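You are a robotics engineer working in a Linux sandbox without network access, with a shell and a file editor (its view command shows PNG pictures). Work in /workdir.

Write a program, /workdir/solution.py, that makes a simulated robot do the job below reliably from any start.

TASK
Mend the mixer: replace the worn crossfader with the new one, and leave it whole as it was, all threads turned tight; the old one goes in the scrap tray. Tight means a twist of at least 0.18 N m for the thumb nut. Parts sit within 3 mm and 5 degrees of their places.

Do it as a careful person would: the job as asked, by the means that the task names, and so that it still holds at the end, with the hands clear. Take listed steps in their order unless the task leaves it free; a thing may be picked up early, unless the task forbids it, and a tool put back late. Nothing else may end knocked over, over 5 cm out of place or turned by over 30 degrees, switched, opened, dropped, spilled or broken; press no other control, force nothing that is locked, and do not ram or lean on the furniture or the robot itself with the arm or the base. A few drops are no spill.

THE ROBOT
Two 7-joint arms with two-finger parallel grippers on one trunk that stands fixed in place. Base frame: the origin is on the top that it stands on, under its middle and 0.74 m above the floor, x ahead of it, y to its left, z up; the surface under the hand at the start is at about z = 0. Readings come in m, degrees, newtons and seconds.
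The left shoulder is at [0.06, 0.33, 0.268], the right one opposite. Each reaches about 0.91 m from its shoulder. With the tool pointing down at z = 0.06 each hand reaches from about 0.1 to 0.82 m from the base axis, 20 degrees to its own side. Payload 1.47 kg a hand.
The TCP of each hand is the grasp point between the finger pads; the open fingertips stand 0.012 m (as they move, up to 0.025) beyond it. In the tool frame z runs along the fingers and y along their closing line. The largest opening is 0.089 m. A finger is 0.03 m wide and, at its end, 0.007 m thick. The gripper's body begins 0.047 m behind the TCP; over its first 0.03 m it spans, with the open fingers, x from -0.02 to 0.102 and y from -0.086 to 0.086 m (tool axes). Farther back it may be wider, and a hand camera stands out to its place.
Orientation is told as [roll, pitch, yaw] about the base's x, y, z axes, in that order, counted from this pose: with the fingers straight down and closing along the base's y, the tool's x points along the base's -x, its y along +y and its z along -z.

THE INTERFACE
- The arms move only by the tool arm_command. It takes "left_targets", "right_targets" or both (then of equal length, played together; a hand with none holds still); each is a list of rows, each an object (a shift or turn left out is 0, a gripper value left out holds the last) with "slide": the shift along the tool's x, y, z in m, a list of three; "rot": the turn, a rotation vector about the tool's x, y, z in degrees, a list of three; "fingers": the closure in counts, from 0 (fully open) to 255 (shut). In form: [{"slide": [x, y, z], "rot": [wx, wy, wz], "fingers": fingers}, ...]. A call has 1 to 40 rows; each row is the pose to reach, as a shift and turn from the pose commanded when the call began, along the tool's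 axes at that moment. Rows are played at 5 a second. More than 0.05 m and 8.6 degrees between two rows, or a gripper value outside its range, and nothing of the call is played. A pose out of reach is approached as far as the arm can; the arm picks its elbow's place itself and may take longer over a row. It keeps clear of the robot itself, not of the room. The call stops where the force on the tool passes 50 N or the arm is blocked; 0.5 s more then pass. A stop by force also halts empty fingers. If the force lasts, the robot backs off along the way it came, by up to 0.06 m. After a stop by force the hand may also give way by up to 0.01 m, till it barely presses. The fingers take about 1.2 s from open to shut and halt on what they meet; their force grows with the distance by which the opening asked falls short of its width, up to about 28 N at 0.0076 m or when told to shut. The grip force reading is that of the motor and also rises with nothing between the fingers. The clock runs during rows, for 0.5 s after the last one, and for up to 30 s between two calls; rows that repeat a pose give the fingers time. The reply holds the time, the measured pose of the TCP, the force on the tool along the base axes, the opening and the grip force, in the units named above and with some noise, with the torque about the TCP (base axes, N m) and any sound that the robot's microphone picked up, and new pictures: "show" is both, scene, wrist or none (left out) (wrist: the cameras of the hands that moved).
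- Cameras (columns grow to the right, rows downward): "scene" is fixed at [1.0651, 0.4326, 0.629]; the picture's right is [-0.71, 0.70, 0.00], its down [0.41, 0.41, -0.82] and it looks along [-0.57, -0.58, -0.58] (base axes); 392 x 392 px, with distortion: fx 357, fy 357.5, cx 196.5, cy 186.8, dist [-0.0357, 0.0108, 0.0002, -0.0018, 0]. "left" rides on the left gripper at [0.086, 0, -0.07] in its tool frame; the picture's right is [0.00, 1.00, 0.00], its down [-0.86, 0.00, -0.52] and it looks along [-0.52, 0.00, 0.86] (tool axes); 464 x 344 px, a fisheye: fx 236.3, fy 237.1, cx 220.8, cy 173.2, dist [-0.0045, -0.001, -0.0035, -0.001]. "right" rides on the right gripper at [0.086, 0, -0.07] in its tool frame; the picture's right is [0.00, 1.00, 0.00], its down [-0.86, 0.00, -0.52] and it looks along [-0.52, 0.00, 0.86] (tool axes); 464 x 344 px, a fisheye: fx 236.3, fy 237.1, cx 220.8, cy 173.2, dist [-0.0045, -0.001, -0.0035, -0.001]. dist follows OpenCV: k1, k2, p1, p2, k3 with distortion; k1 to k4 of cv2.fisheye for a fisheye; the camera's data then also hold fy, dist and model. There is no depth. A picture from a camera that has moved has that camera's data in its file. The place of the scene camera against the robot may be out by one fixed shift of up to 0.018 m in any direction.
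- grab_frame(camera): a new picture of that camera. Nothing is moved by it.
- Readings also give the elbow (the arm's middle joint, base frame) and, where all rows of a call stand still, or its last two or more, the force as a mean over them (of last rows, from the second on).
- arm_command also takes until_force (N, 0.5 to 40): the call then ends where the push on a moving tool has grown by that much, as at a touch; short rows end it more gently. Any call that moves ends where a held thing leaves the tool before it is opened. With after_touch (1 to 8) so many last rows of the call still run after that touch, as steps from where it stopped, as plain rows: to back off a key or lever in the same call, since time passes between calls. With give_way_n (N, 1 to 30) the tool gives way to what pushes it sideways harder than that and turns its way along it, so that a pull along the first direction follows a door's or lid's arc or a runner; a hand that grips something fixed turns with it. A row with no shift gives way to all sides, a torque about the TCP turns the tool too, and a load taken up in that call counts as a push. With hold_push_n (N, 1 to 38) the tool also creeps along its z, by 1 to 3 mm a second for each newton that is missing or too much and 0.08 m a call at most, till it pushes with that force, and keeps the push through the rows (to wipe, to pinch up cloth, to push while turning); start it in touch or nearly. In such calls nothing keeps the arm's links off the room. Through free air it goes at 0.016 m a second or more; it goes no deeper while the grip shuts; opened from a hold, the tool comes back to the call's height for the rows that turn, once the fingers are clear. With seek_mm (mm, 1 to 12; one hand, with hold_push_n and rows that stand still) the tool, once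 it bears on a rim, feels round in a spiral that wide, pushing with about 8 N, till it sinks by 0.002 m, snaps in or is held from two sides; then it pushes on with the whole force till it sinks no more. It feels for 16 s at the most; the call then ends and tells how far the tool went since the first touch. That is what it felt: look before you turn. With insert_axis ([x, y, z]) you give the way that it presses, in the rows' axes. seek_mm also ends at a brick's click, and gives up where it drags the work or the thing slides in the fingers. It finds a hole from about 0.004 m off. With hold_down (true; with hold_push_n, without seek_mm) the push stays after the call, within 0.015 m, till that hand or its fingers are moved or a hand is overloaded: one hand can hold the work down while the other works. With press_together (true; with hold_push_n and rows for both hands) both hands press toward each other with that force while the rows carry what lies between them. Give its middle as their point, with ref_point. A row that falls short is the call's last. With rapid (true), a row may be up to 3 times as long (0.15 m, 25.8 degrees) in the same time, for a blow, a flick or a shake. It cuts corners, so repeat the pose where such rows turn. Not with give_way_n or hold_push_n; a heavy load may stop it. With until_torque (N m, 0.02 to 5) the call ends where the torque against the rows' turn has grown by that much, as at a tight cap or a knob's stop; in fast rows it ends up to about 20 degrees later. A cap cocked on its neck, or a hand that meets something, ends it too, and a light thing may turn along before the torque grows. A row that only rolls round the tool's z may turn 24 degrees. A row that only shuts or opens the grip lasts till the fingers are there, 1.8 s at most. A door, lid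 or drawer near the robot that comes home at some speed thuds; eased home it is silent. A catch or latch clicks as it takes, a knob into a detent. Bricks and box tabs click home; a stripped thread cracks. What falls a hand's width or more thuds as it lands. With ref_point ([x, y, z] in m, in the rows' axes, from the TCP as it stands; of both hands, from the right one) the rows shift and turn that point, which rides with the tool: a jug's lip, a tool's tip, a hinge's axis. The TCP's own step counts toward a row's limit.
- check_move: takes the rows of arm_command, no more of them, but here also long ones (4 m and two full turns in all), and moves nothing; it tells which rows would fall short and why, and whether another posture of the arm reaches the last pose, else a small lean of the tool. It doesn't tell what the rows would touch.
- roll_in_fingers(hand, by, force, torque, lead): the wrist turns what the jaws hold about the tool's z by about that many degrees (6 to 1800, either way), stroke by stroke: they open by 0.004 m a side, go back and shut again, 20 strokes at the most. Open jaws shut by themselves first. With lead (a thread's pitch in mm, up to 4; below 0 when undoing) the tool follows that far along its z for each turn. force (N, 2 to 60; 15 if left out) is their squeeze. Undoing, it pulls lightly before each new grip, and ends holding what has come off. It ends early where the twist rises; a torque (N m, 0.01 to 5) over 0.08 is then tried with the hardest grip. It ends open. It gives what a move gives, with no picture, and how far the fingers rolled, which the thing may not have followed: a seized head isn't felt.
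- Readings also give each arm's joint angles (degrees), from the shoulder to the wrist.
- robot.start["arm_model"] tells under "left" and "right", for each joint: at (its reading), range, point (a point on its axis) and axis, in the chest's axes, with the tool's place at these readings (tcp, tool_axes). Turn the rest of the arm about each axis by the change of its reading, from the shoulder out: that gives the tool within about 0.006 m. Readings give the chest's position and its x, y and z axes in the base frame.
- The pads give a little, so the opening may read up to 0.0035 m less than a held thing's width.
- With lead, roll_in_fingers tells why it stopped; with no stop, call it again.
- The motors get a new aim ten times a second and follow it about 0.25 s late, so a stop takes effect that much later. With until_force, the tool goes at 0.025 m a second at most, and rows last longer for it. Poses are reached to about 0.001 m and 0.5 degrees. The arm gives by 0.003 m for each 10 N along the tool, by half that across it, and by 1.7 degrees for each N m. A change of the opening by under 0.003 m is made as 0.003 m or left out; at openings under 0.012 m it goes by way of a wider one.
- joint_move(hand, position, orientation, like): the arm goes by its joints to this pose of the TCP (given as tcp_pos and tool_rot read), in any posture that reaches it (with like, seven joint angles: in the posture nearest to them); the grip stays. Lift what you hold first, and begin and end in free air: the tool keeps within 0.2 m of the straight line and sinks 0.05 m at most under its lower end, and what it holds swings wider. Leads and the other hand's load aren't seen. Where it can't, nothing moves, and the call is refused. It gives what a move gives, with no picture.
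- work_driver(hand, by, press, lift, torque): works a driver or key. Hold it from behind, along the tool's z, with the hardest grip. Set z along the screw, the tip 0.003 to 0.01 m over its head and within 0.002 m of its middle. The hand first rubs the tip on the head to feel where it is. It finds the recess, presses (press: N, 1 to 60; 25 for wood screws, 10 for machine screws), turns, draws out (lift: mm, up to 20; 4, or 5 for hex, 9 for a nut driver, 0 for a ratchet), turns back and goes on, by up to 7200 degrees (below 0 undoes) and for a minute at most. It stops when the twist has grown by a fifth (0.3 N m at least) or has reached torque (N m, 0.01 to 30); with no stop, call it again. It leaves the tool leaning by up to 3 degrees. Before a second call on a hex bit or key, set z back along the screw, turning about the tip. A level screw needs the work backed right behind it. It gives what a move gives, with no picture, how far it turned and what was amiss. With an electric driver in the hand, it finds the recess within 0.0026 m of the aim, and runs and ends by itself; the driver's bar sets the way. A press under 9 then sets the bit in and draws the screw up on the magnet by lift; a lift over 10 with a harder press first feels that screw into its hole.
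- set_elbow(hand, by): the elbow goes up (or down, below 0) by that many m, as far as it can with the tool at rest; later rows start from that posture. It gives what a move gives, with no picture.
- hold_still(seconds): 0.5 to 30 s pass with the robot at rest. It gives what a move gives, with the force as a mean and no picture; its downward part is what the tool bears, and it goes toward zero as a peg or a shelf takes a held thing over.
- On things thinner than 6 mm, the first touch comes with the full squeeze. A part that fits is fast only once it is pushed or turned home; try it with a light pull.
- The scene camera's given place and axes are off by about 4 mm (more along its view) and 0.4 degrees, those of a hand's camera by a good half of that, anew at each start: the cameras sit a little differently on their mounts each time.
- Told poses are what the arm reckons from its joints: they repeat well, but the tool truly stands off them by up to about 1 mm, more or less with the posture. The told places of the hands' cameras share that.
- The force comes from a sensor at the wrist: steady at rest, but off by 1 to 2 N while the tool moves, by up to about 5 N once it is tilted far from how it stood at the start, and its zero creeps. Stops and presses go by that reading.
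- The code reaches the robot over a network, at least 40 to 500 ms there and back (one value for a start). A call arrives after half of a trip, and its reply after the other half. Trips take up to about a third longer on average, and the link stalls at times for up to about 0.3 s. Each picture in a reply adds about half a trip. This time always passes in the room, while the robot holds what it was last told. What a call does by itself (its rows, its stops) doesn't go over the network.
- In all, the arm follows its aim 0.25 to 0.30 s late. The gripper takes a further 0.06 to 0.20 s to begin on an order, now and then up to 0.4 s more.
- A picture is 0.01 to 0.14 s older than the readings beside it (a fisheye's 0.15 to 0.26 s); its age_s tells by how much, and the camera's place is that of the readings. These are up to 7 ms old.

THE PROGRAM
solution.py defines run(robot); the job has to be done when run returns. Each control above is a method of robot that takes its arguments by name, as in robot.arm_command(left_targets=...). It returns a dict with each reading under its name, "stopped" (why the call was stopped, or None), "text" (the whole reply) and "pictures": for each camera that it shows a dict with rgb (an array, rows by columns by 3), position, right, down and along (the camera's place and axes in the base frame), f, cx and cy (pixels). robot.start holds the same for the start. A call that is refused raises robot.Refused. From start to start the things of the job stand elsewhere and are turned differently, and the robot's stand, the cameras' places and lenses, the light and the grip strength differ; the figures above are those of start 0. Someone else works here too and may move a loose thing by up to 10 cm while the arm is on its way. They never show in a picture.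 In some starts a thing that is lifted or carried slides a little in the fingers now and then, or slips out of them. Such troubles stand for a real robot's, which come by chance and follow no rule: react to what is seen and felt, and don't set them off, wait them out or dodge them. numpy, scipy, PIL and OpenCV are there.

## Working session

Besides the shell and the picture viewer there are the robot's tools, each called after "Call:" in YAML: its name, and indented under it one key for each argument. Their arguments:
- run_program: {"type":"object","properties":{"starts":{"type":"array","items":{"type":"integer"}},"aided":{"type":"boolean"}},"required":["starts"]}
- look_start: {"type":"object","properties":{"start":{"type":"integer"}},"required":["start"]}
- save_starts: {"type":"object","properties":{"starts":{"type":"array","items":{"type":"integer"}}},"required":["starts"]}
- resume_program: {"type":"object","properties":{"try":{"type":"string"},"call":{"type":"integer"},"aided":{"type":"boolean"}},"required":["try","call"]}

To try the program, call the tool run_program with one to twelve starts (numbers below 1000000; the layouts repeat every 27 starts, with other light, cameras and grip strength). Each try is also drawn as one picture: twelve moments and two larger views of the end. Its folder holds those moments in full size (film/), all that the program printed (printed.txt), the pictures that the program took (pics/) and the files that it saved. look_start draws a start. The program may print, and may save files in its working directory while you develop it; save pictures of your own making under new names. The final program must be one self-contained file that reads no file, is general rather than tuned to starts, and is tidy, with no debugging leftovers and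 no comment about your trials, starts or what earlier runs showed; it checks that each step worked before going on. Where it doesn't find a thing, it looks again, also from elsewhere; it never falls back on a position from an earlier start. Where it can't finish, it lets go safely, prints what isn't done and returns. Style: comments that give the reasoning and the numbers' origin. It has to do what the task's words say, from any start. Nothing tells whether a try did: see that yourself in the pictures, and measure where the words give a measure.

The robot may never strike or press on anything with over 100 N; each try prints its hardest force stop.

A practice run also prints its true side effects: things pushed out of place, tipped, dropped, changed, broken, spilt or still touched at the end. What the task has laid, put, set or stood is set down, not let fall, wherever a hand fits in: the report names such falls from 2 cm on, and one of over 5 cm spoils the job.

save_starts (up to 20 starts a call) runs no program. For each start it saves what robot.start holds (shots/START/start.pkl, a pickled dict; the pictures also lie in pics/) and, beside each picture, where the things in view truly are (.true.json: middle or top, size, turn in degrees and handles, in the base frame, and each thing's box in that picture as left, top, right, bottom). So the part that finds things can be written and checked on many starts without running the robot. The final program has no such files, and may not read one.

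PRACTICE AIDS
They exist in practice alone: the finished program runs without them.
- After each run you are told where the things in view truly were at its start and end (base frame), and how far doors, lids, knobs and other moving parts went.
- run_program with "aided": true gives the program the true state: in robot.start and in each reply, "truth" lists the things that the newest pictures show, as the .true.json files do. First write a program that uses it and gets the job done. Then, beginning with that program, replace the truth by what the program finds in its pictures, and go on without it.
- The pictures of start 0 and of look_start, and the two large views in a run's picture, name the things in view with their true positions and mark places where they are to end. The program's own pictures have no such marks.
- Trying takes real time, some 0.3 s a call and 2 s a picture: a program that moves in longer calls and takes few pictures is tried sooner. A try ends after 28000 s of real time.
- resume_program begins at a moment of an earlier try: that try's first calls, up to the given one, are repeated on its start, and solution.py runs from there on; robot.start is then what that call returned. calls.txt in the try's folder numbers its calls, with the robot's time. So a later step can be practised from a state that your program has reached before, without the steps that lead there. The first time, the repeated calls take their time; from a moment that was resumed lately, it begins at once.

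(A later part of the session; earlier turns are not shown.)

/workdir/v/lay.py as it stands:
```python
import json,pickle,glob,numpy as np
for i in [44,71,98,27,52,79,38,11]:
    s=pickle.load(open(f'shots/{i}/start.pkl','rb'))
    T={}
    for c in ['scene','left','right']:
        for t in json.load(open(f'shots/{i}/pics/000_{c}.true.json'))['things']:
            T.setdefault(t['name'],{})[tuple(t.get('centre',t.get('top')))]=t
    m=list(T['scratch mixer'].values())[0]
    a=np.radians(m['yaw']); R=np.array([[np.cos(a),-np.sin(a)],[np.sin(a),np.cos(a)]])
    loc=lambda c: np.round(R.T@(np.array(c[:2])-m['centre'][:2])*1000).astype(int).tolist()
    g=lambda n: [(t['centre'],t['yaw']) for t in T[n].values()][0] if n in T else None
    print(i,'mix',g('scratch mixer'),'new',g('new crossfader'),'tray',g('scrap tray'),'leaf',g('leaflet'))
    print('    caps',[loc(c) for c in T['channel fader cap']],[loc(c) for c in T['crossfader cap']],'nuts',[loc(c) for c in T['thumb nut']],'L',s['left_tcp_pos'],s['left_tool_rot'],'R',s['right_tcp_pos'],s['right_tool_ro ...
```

```bash
cd /workdir; python3 -c "
from PIL import Image
W=Image.new('RGB',(392*4,392*2))
for k,i in enumerate([44,71,98,27,52,79,38,11]):
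    im=Image.open(f'shots/{i}/pics/000_scene.png'); W.paste(im,((k%4)*392,(k//4)*392))
W.save('v/odd.png')
"; sed -i 's/for i in range(17,27)/for i in [44,71,98,27,52,79,38,11]/' v/lay.py; python3 v/lay.py
```

```text
44 mix ([0.616, 0.195, 0.045], 133.0) new None tray ([0.55, -0.11, 0.015], 90.0) leaf ([0.63, -0.144, 0.115], -59.0)
    caps [[-46, -26], [45, -26]] [[0, -90]] nuts [[-77, -91], [75, -92]] L [0.3681, 0.2807, 0.3689] [0.0, 0.0, 0.1] R [0.3861, -0.067, 0.2955] [-0.1, -0.1, 0.2] [-0.0002, 0.0001, 0.268] set()
71 mix ([0.616, 0.195, 0.045], 133.0) new None tray ([0.55, -0.11, 0.015], 90.0) leaf ([0.63, -0.144, 0.115], -59.0)
    caps [[-46, -26], [45, -26]] [[0, -90]] nuts [[-77, -91], [75, -92]] L [0.3713, 0.2767, 0.3491] [0.0, 0.0, 0.1] R [0.3797, -0.096, 0.3587] [0.0, 0.0, 0.0] [-0.0, 0.0001, 0.268] {'worn crossfader'}
98 mix ([0.616, 0.195, 0.045], 133.0) new None tray ([0.55, -0.11, 0.015], 90.0) leaf ([0.63, -0.144, 0.115], -59.0)
    caps [[-46, -26], [45, -26]] [[0, -90]] nuts [[-77, -91], [75, -92]] L [0.3992, 0.284, 0.2815] [0.0, 0.1, 0.0] R [0.377, -0.105, 0.2991] [0.1, 0.0, 0.1] [-0.0001, -0.0001, 0.268] {'packing block', 'worn crossfader'}
27 mix ([0.598, 0.094, 0.045], 144.0) new ([0.584, -0.149, 0.009], -137.0) tray ([0.55, -0.31, 0.015], 90.0) leaf ([0.294, -0.051, 0.133], 83.0)
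    caps [[-46, -26], [46, -26]] [[0, -90]] nuts [[-75, -92], [76, -92]] L [0.4231, 0.1878, 0.3033] [0.0, 0.0, 0.0] R [0.4209, -0.1926, 0.2722] [0.0, 0.0, 0.0] [0.0, -0.0002, 0.268] {'packing block'}
52 mix ([0.231, -0.105, 0.045], -97.0) new ([0.123, 0.211, 0.009], 34.0) tray ([0.25, 0.11, 0.015], -90.0) leaf ([0.515, -0.169, 0.133], -91.0)
    caps [[-46, -26], [47, -27]] [[0, -91]] nuts [[-76, -92], [76, -92]] L [0.3873, 0.0604, 0.3181] [0.0, 0.0, 0.0] R [0.3955, -0.2397, 0.2842] [0.0, 0.0, 0.0] [-0.0001, 0.0002, 0.2681] {'packing block', 'worn crossfader'}
79 mix ([0.231, -0.105, 0.045], -97.0) new ([0.123, 0.211, 0.009], 34.0) tray ([0.25, 0.11, 0.015], -90.0) leaf ([0.515, -0.169, 0.133], -91.0)
    caps [[-46, -26], [47, -27]] [[0, -91]] nuts [[-76, -92], [76, -92]] L [0.3907, 0.033, 0.3283] [-0.1, 0.0, 0.0] R [0.4944, -0.3371, 0.2686] [0.0, 0.0, 0.0] [0.0001, -0.0, 0.2681] {'packing block', 'worn crossfader'}
38 mix ([0.609, 0.136, 0.045], 57.0) new ([0.724, -0.145, 0.013], -114.0) tray ([0.55, -0.21, 0.015], 90.0) leaf ([0.295, -0.074, 0.133], 84.0)
    caps [[-45, -26], [47, -26]] [[1, -90]] nuts [[-75, -93], [77, -92]] L [0.4092, 0.2161, 0.3028] [0.0, 0.0, 0.0] R [0.4424, -0.1364, 0.2701] [0.0, 0.0, 0.0] [0.0, 0.0001, 0.268] {'packing block'}
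11 mix ([0.609, 0.136, 0.045], 57.0) new ([0.724, -0.145, 0.013], -114.0) tray ([0.55, -0.21, 0.015], 90.0) leaf ([0.295, -0.074, 0.133], 84.0)
    caps [[-46, -26], [47, -26]] [[1, -90]] nuts [[-75, -93], [77, -92]] L [0.3322, 0.6241, 0.3325] [0.1, 0.0, 0.2] R [0.3753, -0.1116, 0.3063] [0.0, 0.0, 0.0] [-0.0001, 0.0, 0.268] {'packing block'}
```

View /workdir/v/odd.png

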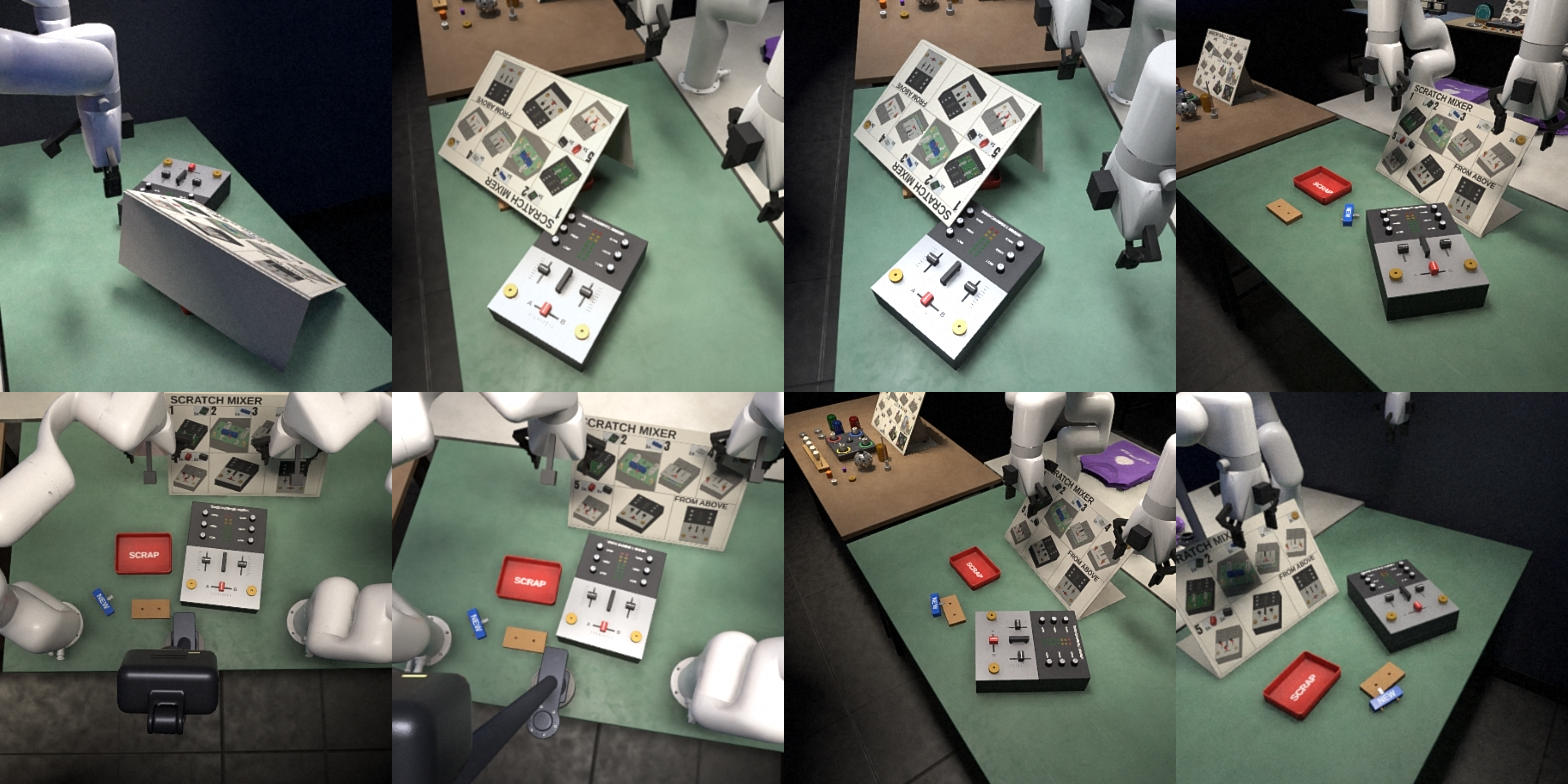

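```bash
cd /workdir; cat > v/m.py <<'E'
import sys
from PIL import Image
# usage: m.py out cols scale files...
out,cols,sc=sys.argv[1],int(sys.argv[2]),float(sys.argv[3])
ims=[Image.open(f).convert('RGB') for f in sys.argv[4:]]
w=int(max(i.width for i in ims)*sc); h=int(max(i.height for i in ims)*sc)
W=Image.new('RGB',(w*cols,h*((len(ims)+cols-1)//cols)))
for k,i in enumerate(ims): W.paste(i.resize((int(i.width*sc),int(i.height*sc)),Image.LANCZOS),((k%cols)*w,(k//cols)*h))
W.save(out)
E
P=runs/004_start0/pics; python3 v/m.py v/a.png 2 1.7 $P/002_left.png $P/004_left.png $P/007_left.png $P/009_left.png; python3 v/m.py v/b.png 2 1.7 $P/014_right.png $P/017_right.png $P/019_right.png $P/073_right.png
```

```text
(no output)
```

View /workdir/v/a.png

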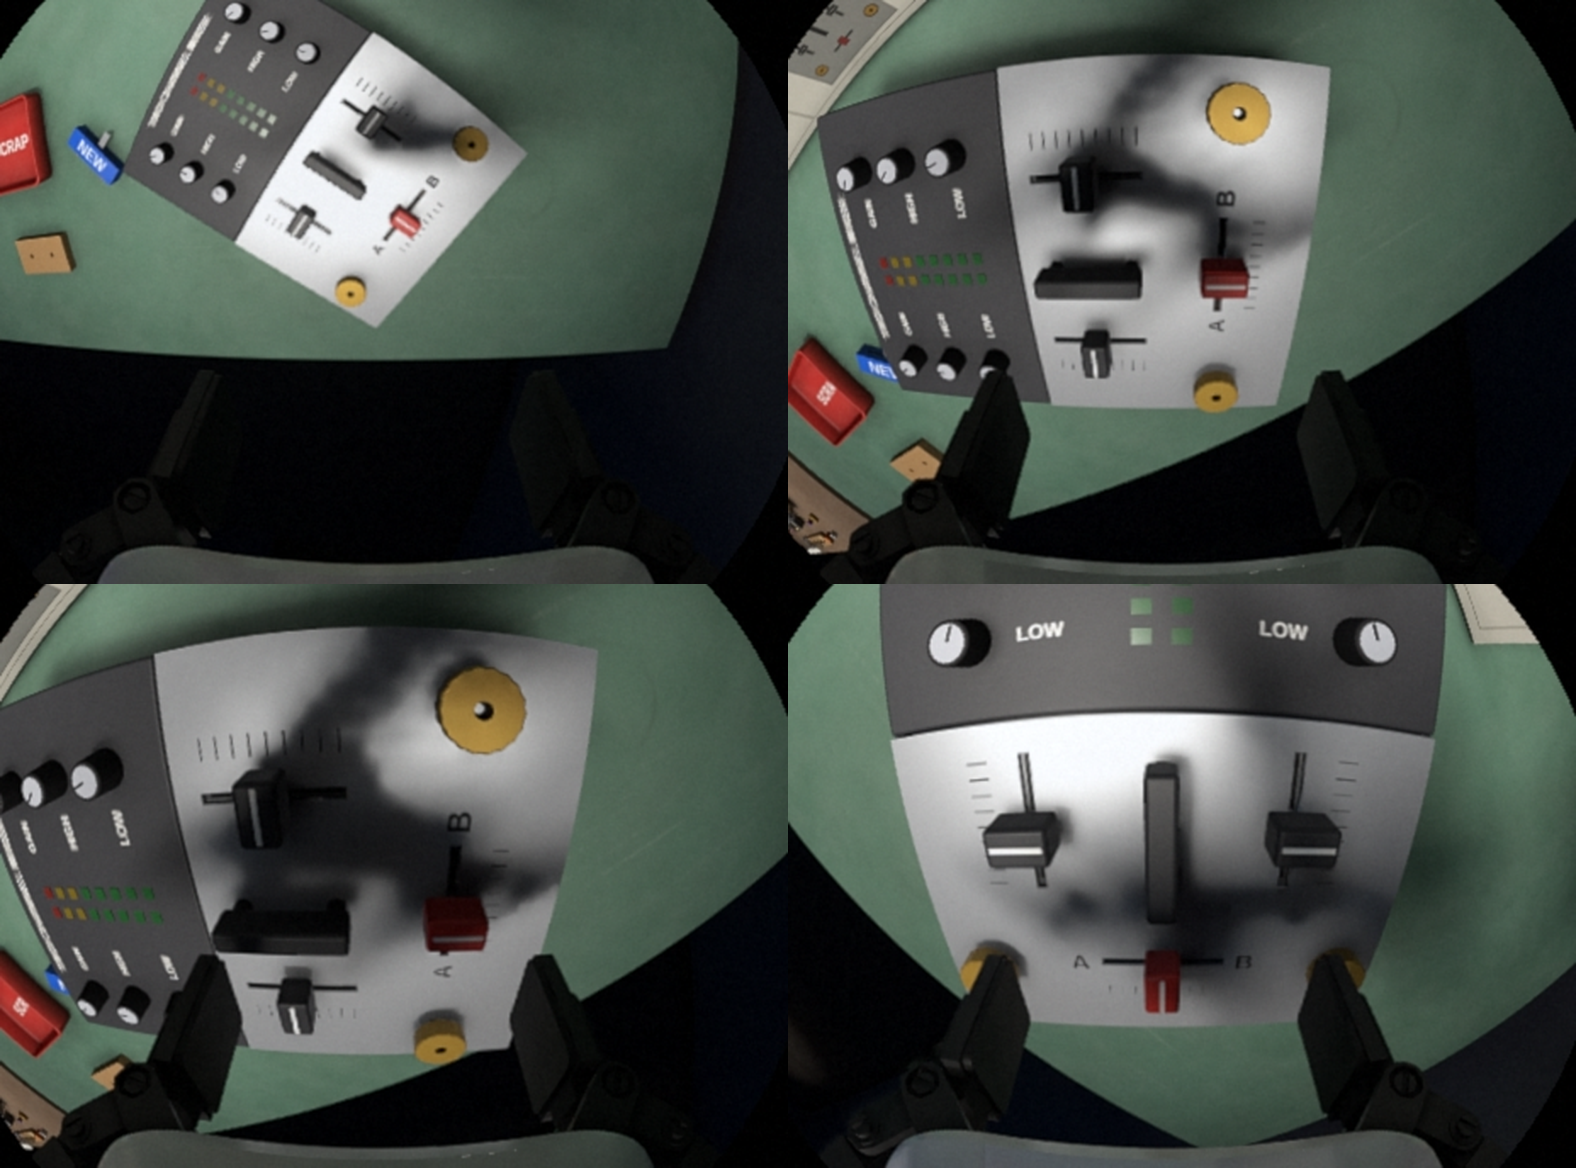

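View /workdir/v/b.png

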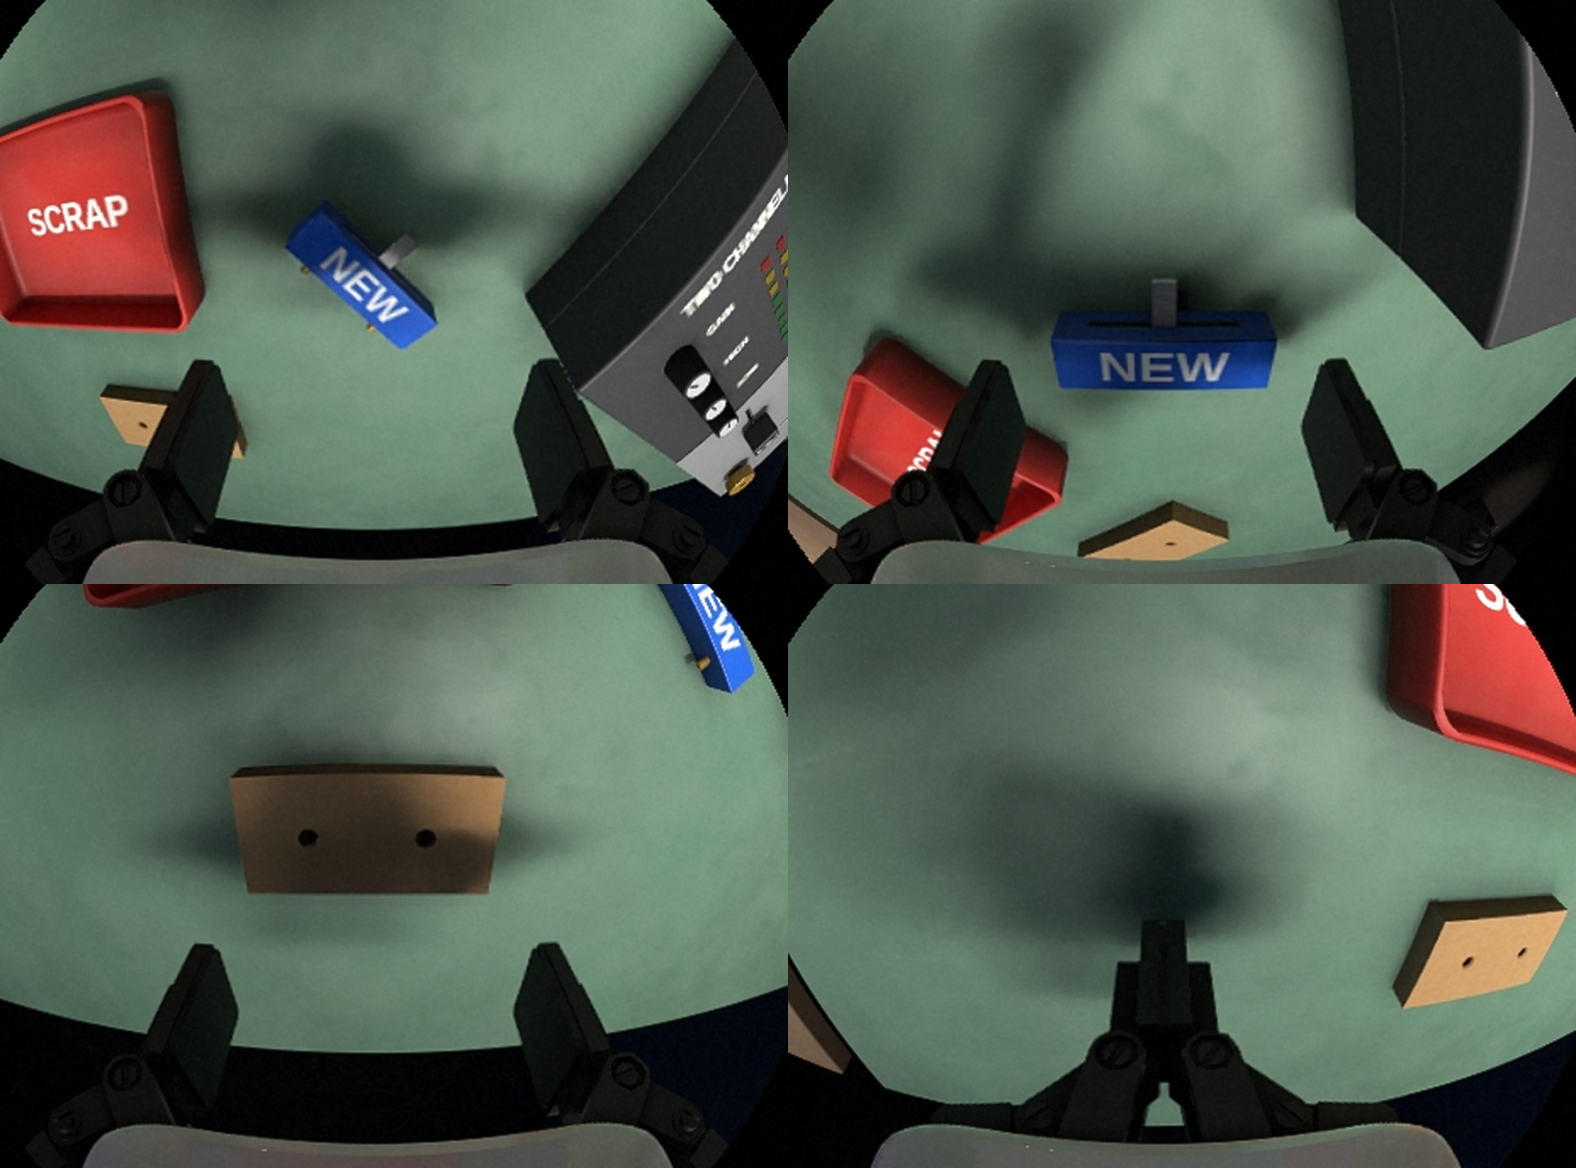

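```bash
cd /workdir; cat > dev/layouts.py <<'E'
import json,pickle,glob,numpy as np
def layout(i):
    T={}
    for j in range(i%27,110,27):
      for f in glob.glob(f'/workdir/shots/{j}/pics/*.true.json'):
        for t in json.load(open(f))['things']:
            T.setdefault(t['name'],t)
    return T
if __name__=='__main__':
  S={'L':np.array([.06,.33]),'R':np.array([.06,-.33])}
  for i in range(27):
    T=layout(i); m=T['scratch mixer']
    a=np.radians(m['yaw']); R=np.array([[np.cos(a),-np.sin(a)],[np.sin(a),np.cos(a)]])
    out=[]
    for n,l in dict(nutA=(-.076,-.092),nutB=(.076,-.092),xf=(0,-.09),cA=(-.046,-.026),cB=(.046,-.026),hdl=(0,-.04)).items():
        p=R@l+m['centre'][:2]
        out.append(f"{n} "+'/'.join('%3d'%(np.linalg.norm(p-s)*1000) for s in S.values()))
    for n in ['new crossfader','packing block','scrap tray']:
        if n in T: out.append(n[:4]+' '+'/'.join('%3d'%(np.linalg.norm(np.array(T[n]['centre'][:2])-s)*1000) for s in S.values()))
    print('%2d'%i,'%4d'%m['yaw'],' | '.join(out))
E
python3 dev/layouts.py
```

```text
 0  144 nutA 685/795 | nutB 543/759 | xf 613/772 | cA 638/723 | cB 549/699 | hdl 597/723 | new  709/554 | pack 891/641 | scra 806/490
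 1  136 nutA 665/874 | nutB 550/874 | xf 604/869 | cA 602/806 | cB 528/806 | hdl 573/819 | new  874/569 | scra 692/543
 2   59 nutA 580/737 | nutB 633/883 | xf 600/809 | cA 525/749 | cB 561/839 | hdl 554/796 | new  858/699 | pack 765/683 | scra 632/577
 3  112 nutA 692/681 | nutB 581/713 | xf 633/691 | cA 628/620 | cB 556/641 | hdl 600/643 | new  811/807 | scra 729/504
 4  119 nutA 774/802 | nutB 661/811 | xf 714/801 | cA 710/736 | cB 637/742 | hdl 682/751 | new  688/529 | scra 806/490
 5  139 nutA 638/818 | nutB 510/809 | xf 572/808 | cA 581/748 | cB 499/742 | hdl 546/758 | new  784/715 | scra 729/504
 6   75 nutA 697/697 | nutB 678/808 | xf 681/749 | cA 626/672 | cB 613/744 | hdl 632/717 | new  887/737 | scra 712/556
 7  131 nutA 754/774 | nutB 620/752 | xf 685/757 | cA 701/703 | cB 616/688 | hdl 663/708 | new  806/565 | scra 887/496
 8  126 nutA 685/797 | nutB 570/808 | xf 624/797 | cA 622/731 | cB 548/738 | hdl 593/747 | new  946/745 | scra 729/504
 9   87 nutA 734/771 | nutB 697/860 | xf 710/812 | cA 662/733 | cB 637/791 | hdl 662/772 | new  751/711 | pack 824/655 | scra 723/550
10   75 nutA 820/655 | nutB 771/738 | xf 790/692 | cA 747/613 | cB 715/668 | hdl 743/651 | new  972/720 | scra 806/490
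11   57 nutA 660/682 | nutB 691/821 | xf 670/750 | cA 598/684 | cB 619/771 | hdl 621/732 | new  816/689 | pack 769/673 | scra 729/504
12   67 nutA 672/664 | nutB 670/789 | xf 664/724 | cA 603/651 | cB 602/730 | hdl 614/697 | new  857/745 | pack 824/655 | scra 729/504
13   59 nutA 605/679 | nutB 638/822 | xf 615/749 | cA 543/685 | cB 566/774 | hdl 567/733 | new  894/726 | scra 675/549
14  143 nutA 616/830 | nutB 487/817 | xf 549/818 | cA 560/760 | cB 477/751 | hdl 525/768 | new  816/549 | scra 662/536
15   73 nutA 690/685 | nutB 675/800 | xf 676/740 | cA 620/663 | cB 609/737 | hdl 627/708 | new  873/761 | pack 824/655 | scra 729/504
16   38 nutA 584/638 | nutB 659/790 | xf 616/713 | cA 538/669 | cB 588/761 | hdl 573/714 | new  773/696 | pack 824/655 | scra 729/504
17  133 nutA 687/859 | nutB 571/860 | xf 626/854 | cA 624/791 | cB 550/792 | hdl 595/804 | pack 765/683 | scra 658/537
18   80 nutA 639/725 | nutB 625/839 | xf 626/779 | cA 569/703 | cB 559/776 | hdl 576/747 | new  571/564 | scra 720/539
19  134 nutA 758/746 | nutB 616/711 | xf 686/723 | cA 710/674 | cB 621/651 | hdl 669/674 | new  982/658 | scra 806/490
20   38 nutA 637/691 | nutB 718/842 | xf 673/766 | cA 594/719 | cB 647/811 | hdl 631/765 | new  650/600 | scra 729/504
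21   63 nutA 679/669 | nutB 688/799 | xf 678/732 | cA 612/660 | cB 618/743 | hdl 628/708 | new  872/737 | pack 891/641 | scra 691/489
22   73 nutA 701/654 | nutB 676/765 | xf 682/707 | cA 629/630 | cB 612/701 | hdl 633/674 | new  863/740 | scra 729/504
23  121 nutA 655/816 | nutB 560/849 | xf 603/827 | cA 587/755 | cB 524/777 | hdl 565/779 | new  879/721 | scra 658/537
24   37 nutA 655/686 | nutB 734/838 | xf 690/762 | cA 611/713 | cB 664/805 | hdl 648/759 | new  758/669 | pack 824/655 | scra 657/518
25  -97 nutA 359/324 | nutB 504/175 | xf 431/249 | cA 414/312 | cB 497/229 | hdl 449/264 | new  134/544 | pack 243/421 | scra 290/479
26   36 nutA 606/663 | nutB 689/815 | xf 642/739 | cA 564/696 | cB 618/787 | hdl 601/740 | new  825/760 | scra 614/522
```

```bash
cd /workdir; cat > dev/lib0.py <<'E'
import numpy as np, pickle, time
from scipy.spatial.transform import Rotation as Rot
R0=np.diag([-1.,1,-1])
def rpy(r,p,y): return Rot.from_euler('xyz',[r,p,y],degrees=True).as_matrix()@R0
def down(y): return rpy(0,0,y)
def Rz(a): return Rot.from_euler('z',a,degrees=True).as_matrix()
def Rx(a): return Rot.from_euler('x',a,degrees=True).as_matrix()
def Ry(a): return Rot.from_euler('y',a,degrees=True).as_matrix()
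def cnt(w): return int(np.clip(round(255*(1-w/0.0887)),0,255))
UP=np.array([0,0,1.])
class Bot:
    def __init__(s,robot):
        s.r=robot; s.last=robot.start; s.log=[]; s.truth_raw=[]; s.note(robot.start)
        s.cmd={h:(s.pos(h),s.rot(h)) for h in('left','right')}
    def note(s,o):
        s.last={**s.last,**o}
        if o.get('truth'): s.truth_raw=o['truth']
        return o
    def sync(s,h): s.cmd[h]=(s.pos(h),s.rot(h))
    def pos(s,h): return np.array(s.last[h+'_tcp_pos'])
    def rot(s,h): return rpy(*s.last[h+'_tool_rot'])
    def rows(s,h,p,R,step=0.04,astep=8,fingers=None,turn=None):
        p0,Ra=s.cmd[h]
        d=Ra.T@(np.array(p)-p0)
        if turn is None: turn=0
        w=Rot.from_matrix((Rz(turn)@Ra).T@R).as_rotvec()
        n=max(1,int(np.ceil(np.linalg.norm(d)/step)),int(np.ceil((np.degrees(np.linalg.norm(w))+abs(turn))/astep)))
        rows=[]
        for k in range(1,n+1):
            Rk=Rz(turn*k/n)@Ra@Rot.from_rotvec(w*k/n).as_matrix()
            rows.append({'slide':(d*k/n).tolist(),'rot':Rot.from_matrix(Ra.T@Rk).as_rotvec(degrees=True).tolist()})
        if fingers is not None:
            for r in rows: r['fingers']=int(fingers)
        return rows
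    def move(s,h,p,R=None,step=0.04,astep=8,fingers=None,turn=None,extra=0,**kw):
        if R is None: R=s.cmd[h][1]
        p=np.array(p,float)
        rows=s.rows(h,p,R,step,astep,fingers,turn); rows+= [rows[-1]]*extra
        o=s.note(s.r.arm_command(**{h+'_targets':rows},**kw))
        if o['stopped'] or 'hold_push_n' in kw or 'give_way_n' in kw: s.sync(h)
        else: s.cmd[h]=(p,R)
        s.say(h,'move',o,np.round((s.pos(h)-p)*1000,1),np.round(Rot.from_matrix(s.rot(h)@R.T).as_rotvec(degrees=True),1))
        return o
    def rel(s,h,d,**kw): return s.move(h,s.cmd[h][0]+np.array(d),**kw)
    def grip(s,h,c,n=1,**kw):
        o=s.note(s.r.arm_command(**{h+'_targets':[{'fingers':int(c)}]*n},**kw)); s.say(h,'grip %d'%c,o); return o
    def say(s,h,w,o,*a):
        known=('stopped','text','time','truth','pictures')
        print(f"{o['time']:.1f}",h[0],w,o[h+'_tcp_pos'],'F',o[h+'_wrist_force'],'T',o[h+'_ft_torque'],'w',o[h+'_gripper_width'],o[h+'_finger_force'],'j7',o[h+'_joint angles'][6],*a,o['stopped'] or '', [ (k,v) for k,v in o.items() if k not in known and not k.startswith(('left_','right_','chest'))] or '')
    def snap(s,cam,tag=''):
        o=s.r.grab_frame(camera=cam)
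        s.log.append({'tag':tag,'cam':cam,'pic':o['pictures'][cam],'read':{k:v for k,v in s.last.items() if k not in('pictures','arm_model')},'truth':o.get('truth')})
        pickle.dump(s.log,open('log.pkl','wb'))
        from PIL import Image
        Image.fromarray(o['pictures'][cam]['rgb']).save(f'{tag}.png')
        if o.get('truth'): s.truth_raw=o['truth']
        return o
    def things(s,name):
        return [x for x in s.truth_raw if x['name']==name]
    def tell(s,*names):
        for x in s.truth_raw:
            if any(n in x['name'] for n in names): print('   TRUE',x['name'],x.get('centre'),x['yaw'],x.get('tilt'),x.get('foot_top_z'))
E
cat > dev/e2.py <<'E'
def run(robot):
    b=Bot(robot); h='left'
    psi=144; C=np.array([0.598,0.094,0]); M=lambda x,y,z: C+Rz(psi)@[x,y,z]
    Y=psi+90
    b.move(h,[0.55,0.25,0.32],down(0))
    b.move(h,M(0,-0.09,0.25),down(120),turn=120)
    b.move(h,M(0,-0.09,0.16),down(Y),turn=Y-120,fingers=cnt(0.03)); b.snap(h,'over')
    for k,(x,y) in enumerate([(0,-0.09),(-0.046,-0.026),(0.046,-0.026)]):
        b.move(h,M(x,y,0.14),fingers=cnt(0.036))
        b.move(h,M(x,y,0.106),step=0.01,until_force=5)
        b.grip(h,255); b.snap(h,f'grip{k}')
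        for j in range(8):
            b.rel(h,[0,0,0.002])
        b.rel(h,[0,0,0.03]); b.snap(h,f'held{k}'); b.tell('cap','mixer')
        P=np.array([0.66-0.05*k,0.36,0.15])
        b.move(h,P); b.move(h,[P[0],P[1],0.04])
        b.move(h,[P[0],P[1],0.02],step=0.002,until_force=3)
        b.grip(h,cnt(0.036)); b.rel(h,[0,0,0.04]); b.snap(h,f'put{k}'); b.tell('cap')
        b.move(h,P)
    b.move(h,M(0,-0.07,0.14),fingers=0); b.snap(h,'nocaps')
    b.move(h,M(0.076,-0.092,0.14),fingers=cnt(0.042))
    b.move(h,M(0.076,-0.092,0.105),step=0.01,until_force=5); b.snap(h,'nut')
    for k in range(3):
        o=b.note(robot.roll_in_fingers(hand=h,by=-360,force=20,lead=-1.0)); b.sync(h); print(o['text']); b.snap(h,f'roll{k}'); b.tell('nut','mixer')
E
cat dev/lib0.py dev/e2.py > solution.py
```

```text
(no output)
```

Call:
run_program:
  starts: [0]
  aided: true

```text
start 0: the program ran to its end; ended at 212 s after 78 calls; force stops 0; side effects: none; picture: runs/005_start0/film.png
truly, at the start (base frame, m): scratch mixer middle [0.598, 0.094, 0.045], turned 144.0 degrees; fader plate middle [0.634, 0.144, 0.085], turned 144.0 degrees; new crossfader middle [0.584, -0.149, 0.009], turned -137.0 degrees; thumb nut middle [0.713, 0.124, 0.082], turned 144.0 degrees; thumb nut middle [0.59, 0.213, 0.082], turned 144.0 degrees; channel fader cap middle [0.65, 0.088, 0.086], turned 144.0 degrees; channel fader cap middle [0.576, 0.142, 0.086], turned 144.0 degrees; crossfader cap middle [0.651, 0.167, 0.086], turned 144.0 degrees; scrap top [0.55, -0.31, 0.004], turned 90.0 degrees; leaflet middle [0.294, -0.051, 0.133], turned 83.0 degrees; scrap tray middle [0.55, -0.31, 0.015], turned 90.0 degrees
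truly, at the end (base frame, m): scratch mixer middle [0.597, 0.094, 0.045], turned 145.0 degrees; fader plate middle [0.633, 0.145, 0.085], turned 145.0 degrees; new crossfader middle [0.584, -0.149, 0.009], turned -137.0 degrees; thumb nut middle [0.712, 0.126, 0.082], turned 145.0 degrees; thumb nut middle [0.588, 0.213, 0.084], turned 145.0 degrees; channel fader cap middle [0.611, 0.361, 0.009], turned 144.0 degrees; channel fader cap middle [0.56, 0.36, 0.009], turned 145.0 degrees; crossfader cap middle [0.66, 0.361, 0.009], turned 144.0 degrees; worn crossfader middle [0.649, 0.168, 0.063], turned 145.0 degrees; scrap top [0.55, -0.31, 0.004], turned 90.0 degrees; leaflet middle [0.294, -0.051, 0.133], turned 83.0 degrees; scrap tray middle [0.55, -0.31, 0.015], turned 90.0 degrees
h: 0.0887
right_finger_force: 0.0
right_joint angles: [61.2, -28.2, -24.0, 125.7, -11.3, 80.5, -138.3]
right_elbow: [0.0321, -0.4251, 0.5488]
chest position: [0.0001, -0.0, 0.2679]
chest axes: [[1.0, 0.0, 0.0], [0.0, 1.0, 0.0], [0.0, 0.0, 1.0]]
fingers rolled: -360.0
strokes: 4
   TRUE scratch mixer [0.597, 0.094, 0.045] 145.0 0 [0.0, 0.09]
   TRUE thumb nut [0.712, 0.126, 0.082] 145.0 0 [0.075, 0.09]
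   TRUE thumb nut [0.588, 0.213, 0.083] 145.0 0 [0.075, 0.09]
time: 172.9
left_tcp_pos: [0.588, 0.2131, 0.1066]
left_tool_rot: [-0.7, -0.2, -125.8]
left_wrist_force: [-0.1, 0.1, 0.0]
left_mean force: [-0.05, 0.18, 0.1]
left_ft_torque: [-0.02, -0.02, 0.01]
left_gripper_width: 0.0385
left_finger_force: 0.1
left_joint angles: [34.8, 23.9, -24.6, 108.7, 12.4, 50.7, 58.3]
left_elbow: [0.2061, 0.2552, 0.5172]
right_tcp_pos: [0.361, -0.1525, 0.3207]
right_tool_rot: [0.0, 0.0, -0.1]
right_wrist_force: [-0.1, -0.3, 0.0]
right_mean force: [-0.17, -0.2, 0.01]
right_ft_torque: [0.05, -0.01, -0.01]
right_gripper_width: 0.0887
right_finger_force: 0.1
right_joint angles: [61.2, -28.2, -24.0, 125.7, -11.3, 80.5, -138.3]
right_elbow: [0.0321, -0.4251, 0.5488]
chest position: [0.0001, -0.0, 0.2679]
chest axes: [[1.0, 0.0, 0.0], [0.0, 1.0, 0.0], [0.0, 0.0, 1.0]]
fingers rolled: -360.0
strokes: 4
   TRUE scratch mixer [0.597, 0.094, 0.045] 145.0 0 [0.0, 0.09]
   TRUE thumb nut [0.712, 0.126, 0.082] 145.0 0 [0.075, 0.09]
   TRUE thumb nut [0.588, 0.213, 0.084] 145.0 0 [0.076, 0.091]
time: 211.2
left_tcp_pos: [0.588, 0.2135, 0.1083]
left_tool_rot: [-1.0, -0.2, -125.7]
left_wrist_force: [-0.2, 0.0, 0.1]
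left_mean force: [0.05, 0.03, 0.12]
left_ft_torque: [0.01, -0.04, 0.01]
left_gripper_width: 0.0385
left_finger_force: 0.1
left_joint angles: [28.0, 22.9, -17.0, 108.4, 8.2, 50.8, 61.2]
left_elbow: [0.2089, 0.268, 0.518]
right_tcp_pos: [0.361, -0.1525, 0.3207]
right_tool_rot: [0.0, 0.0, -0.1]
right_wrist_force: [-0.3, -0.2, -0.1]
right_mean force: [-0.19, -0.14, -0.02]
right_ft_torque: [0.04, -0.04, -0.01]
right_gripper_width: 0.0887
right_finger_force: 0.1
right_joint angles: [61.2, -28.2, -24.0, 125.7, -11.3, 80.5, -138.3]
right_elbow: [0.0321, -0.4251, 0.5488]
chest position: [0.0001, -0.0, 0.2679]
chest axes: [[1.0, 0.0, 0.0], [0.0, 1.0, 0.0], [0.0, 0.0, 1.0]]
fingers rolled: -360.0
strokes: 4
   TRUE scratch mixer [0.597, 0.094, 0.045] 145.0 0 [0.0, 0.09]
   TRUE thumb nut [0.712, 0.126, 0.082] 145.0 0 [0.075, 0.09]
   TRUE thumb nut [0.588, 0.213, 0.084] 145.0 0 [0.077, 0.092]
```

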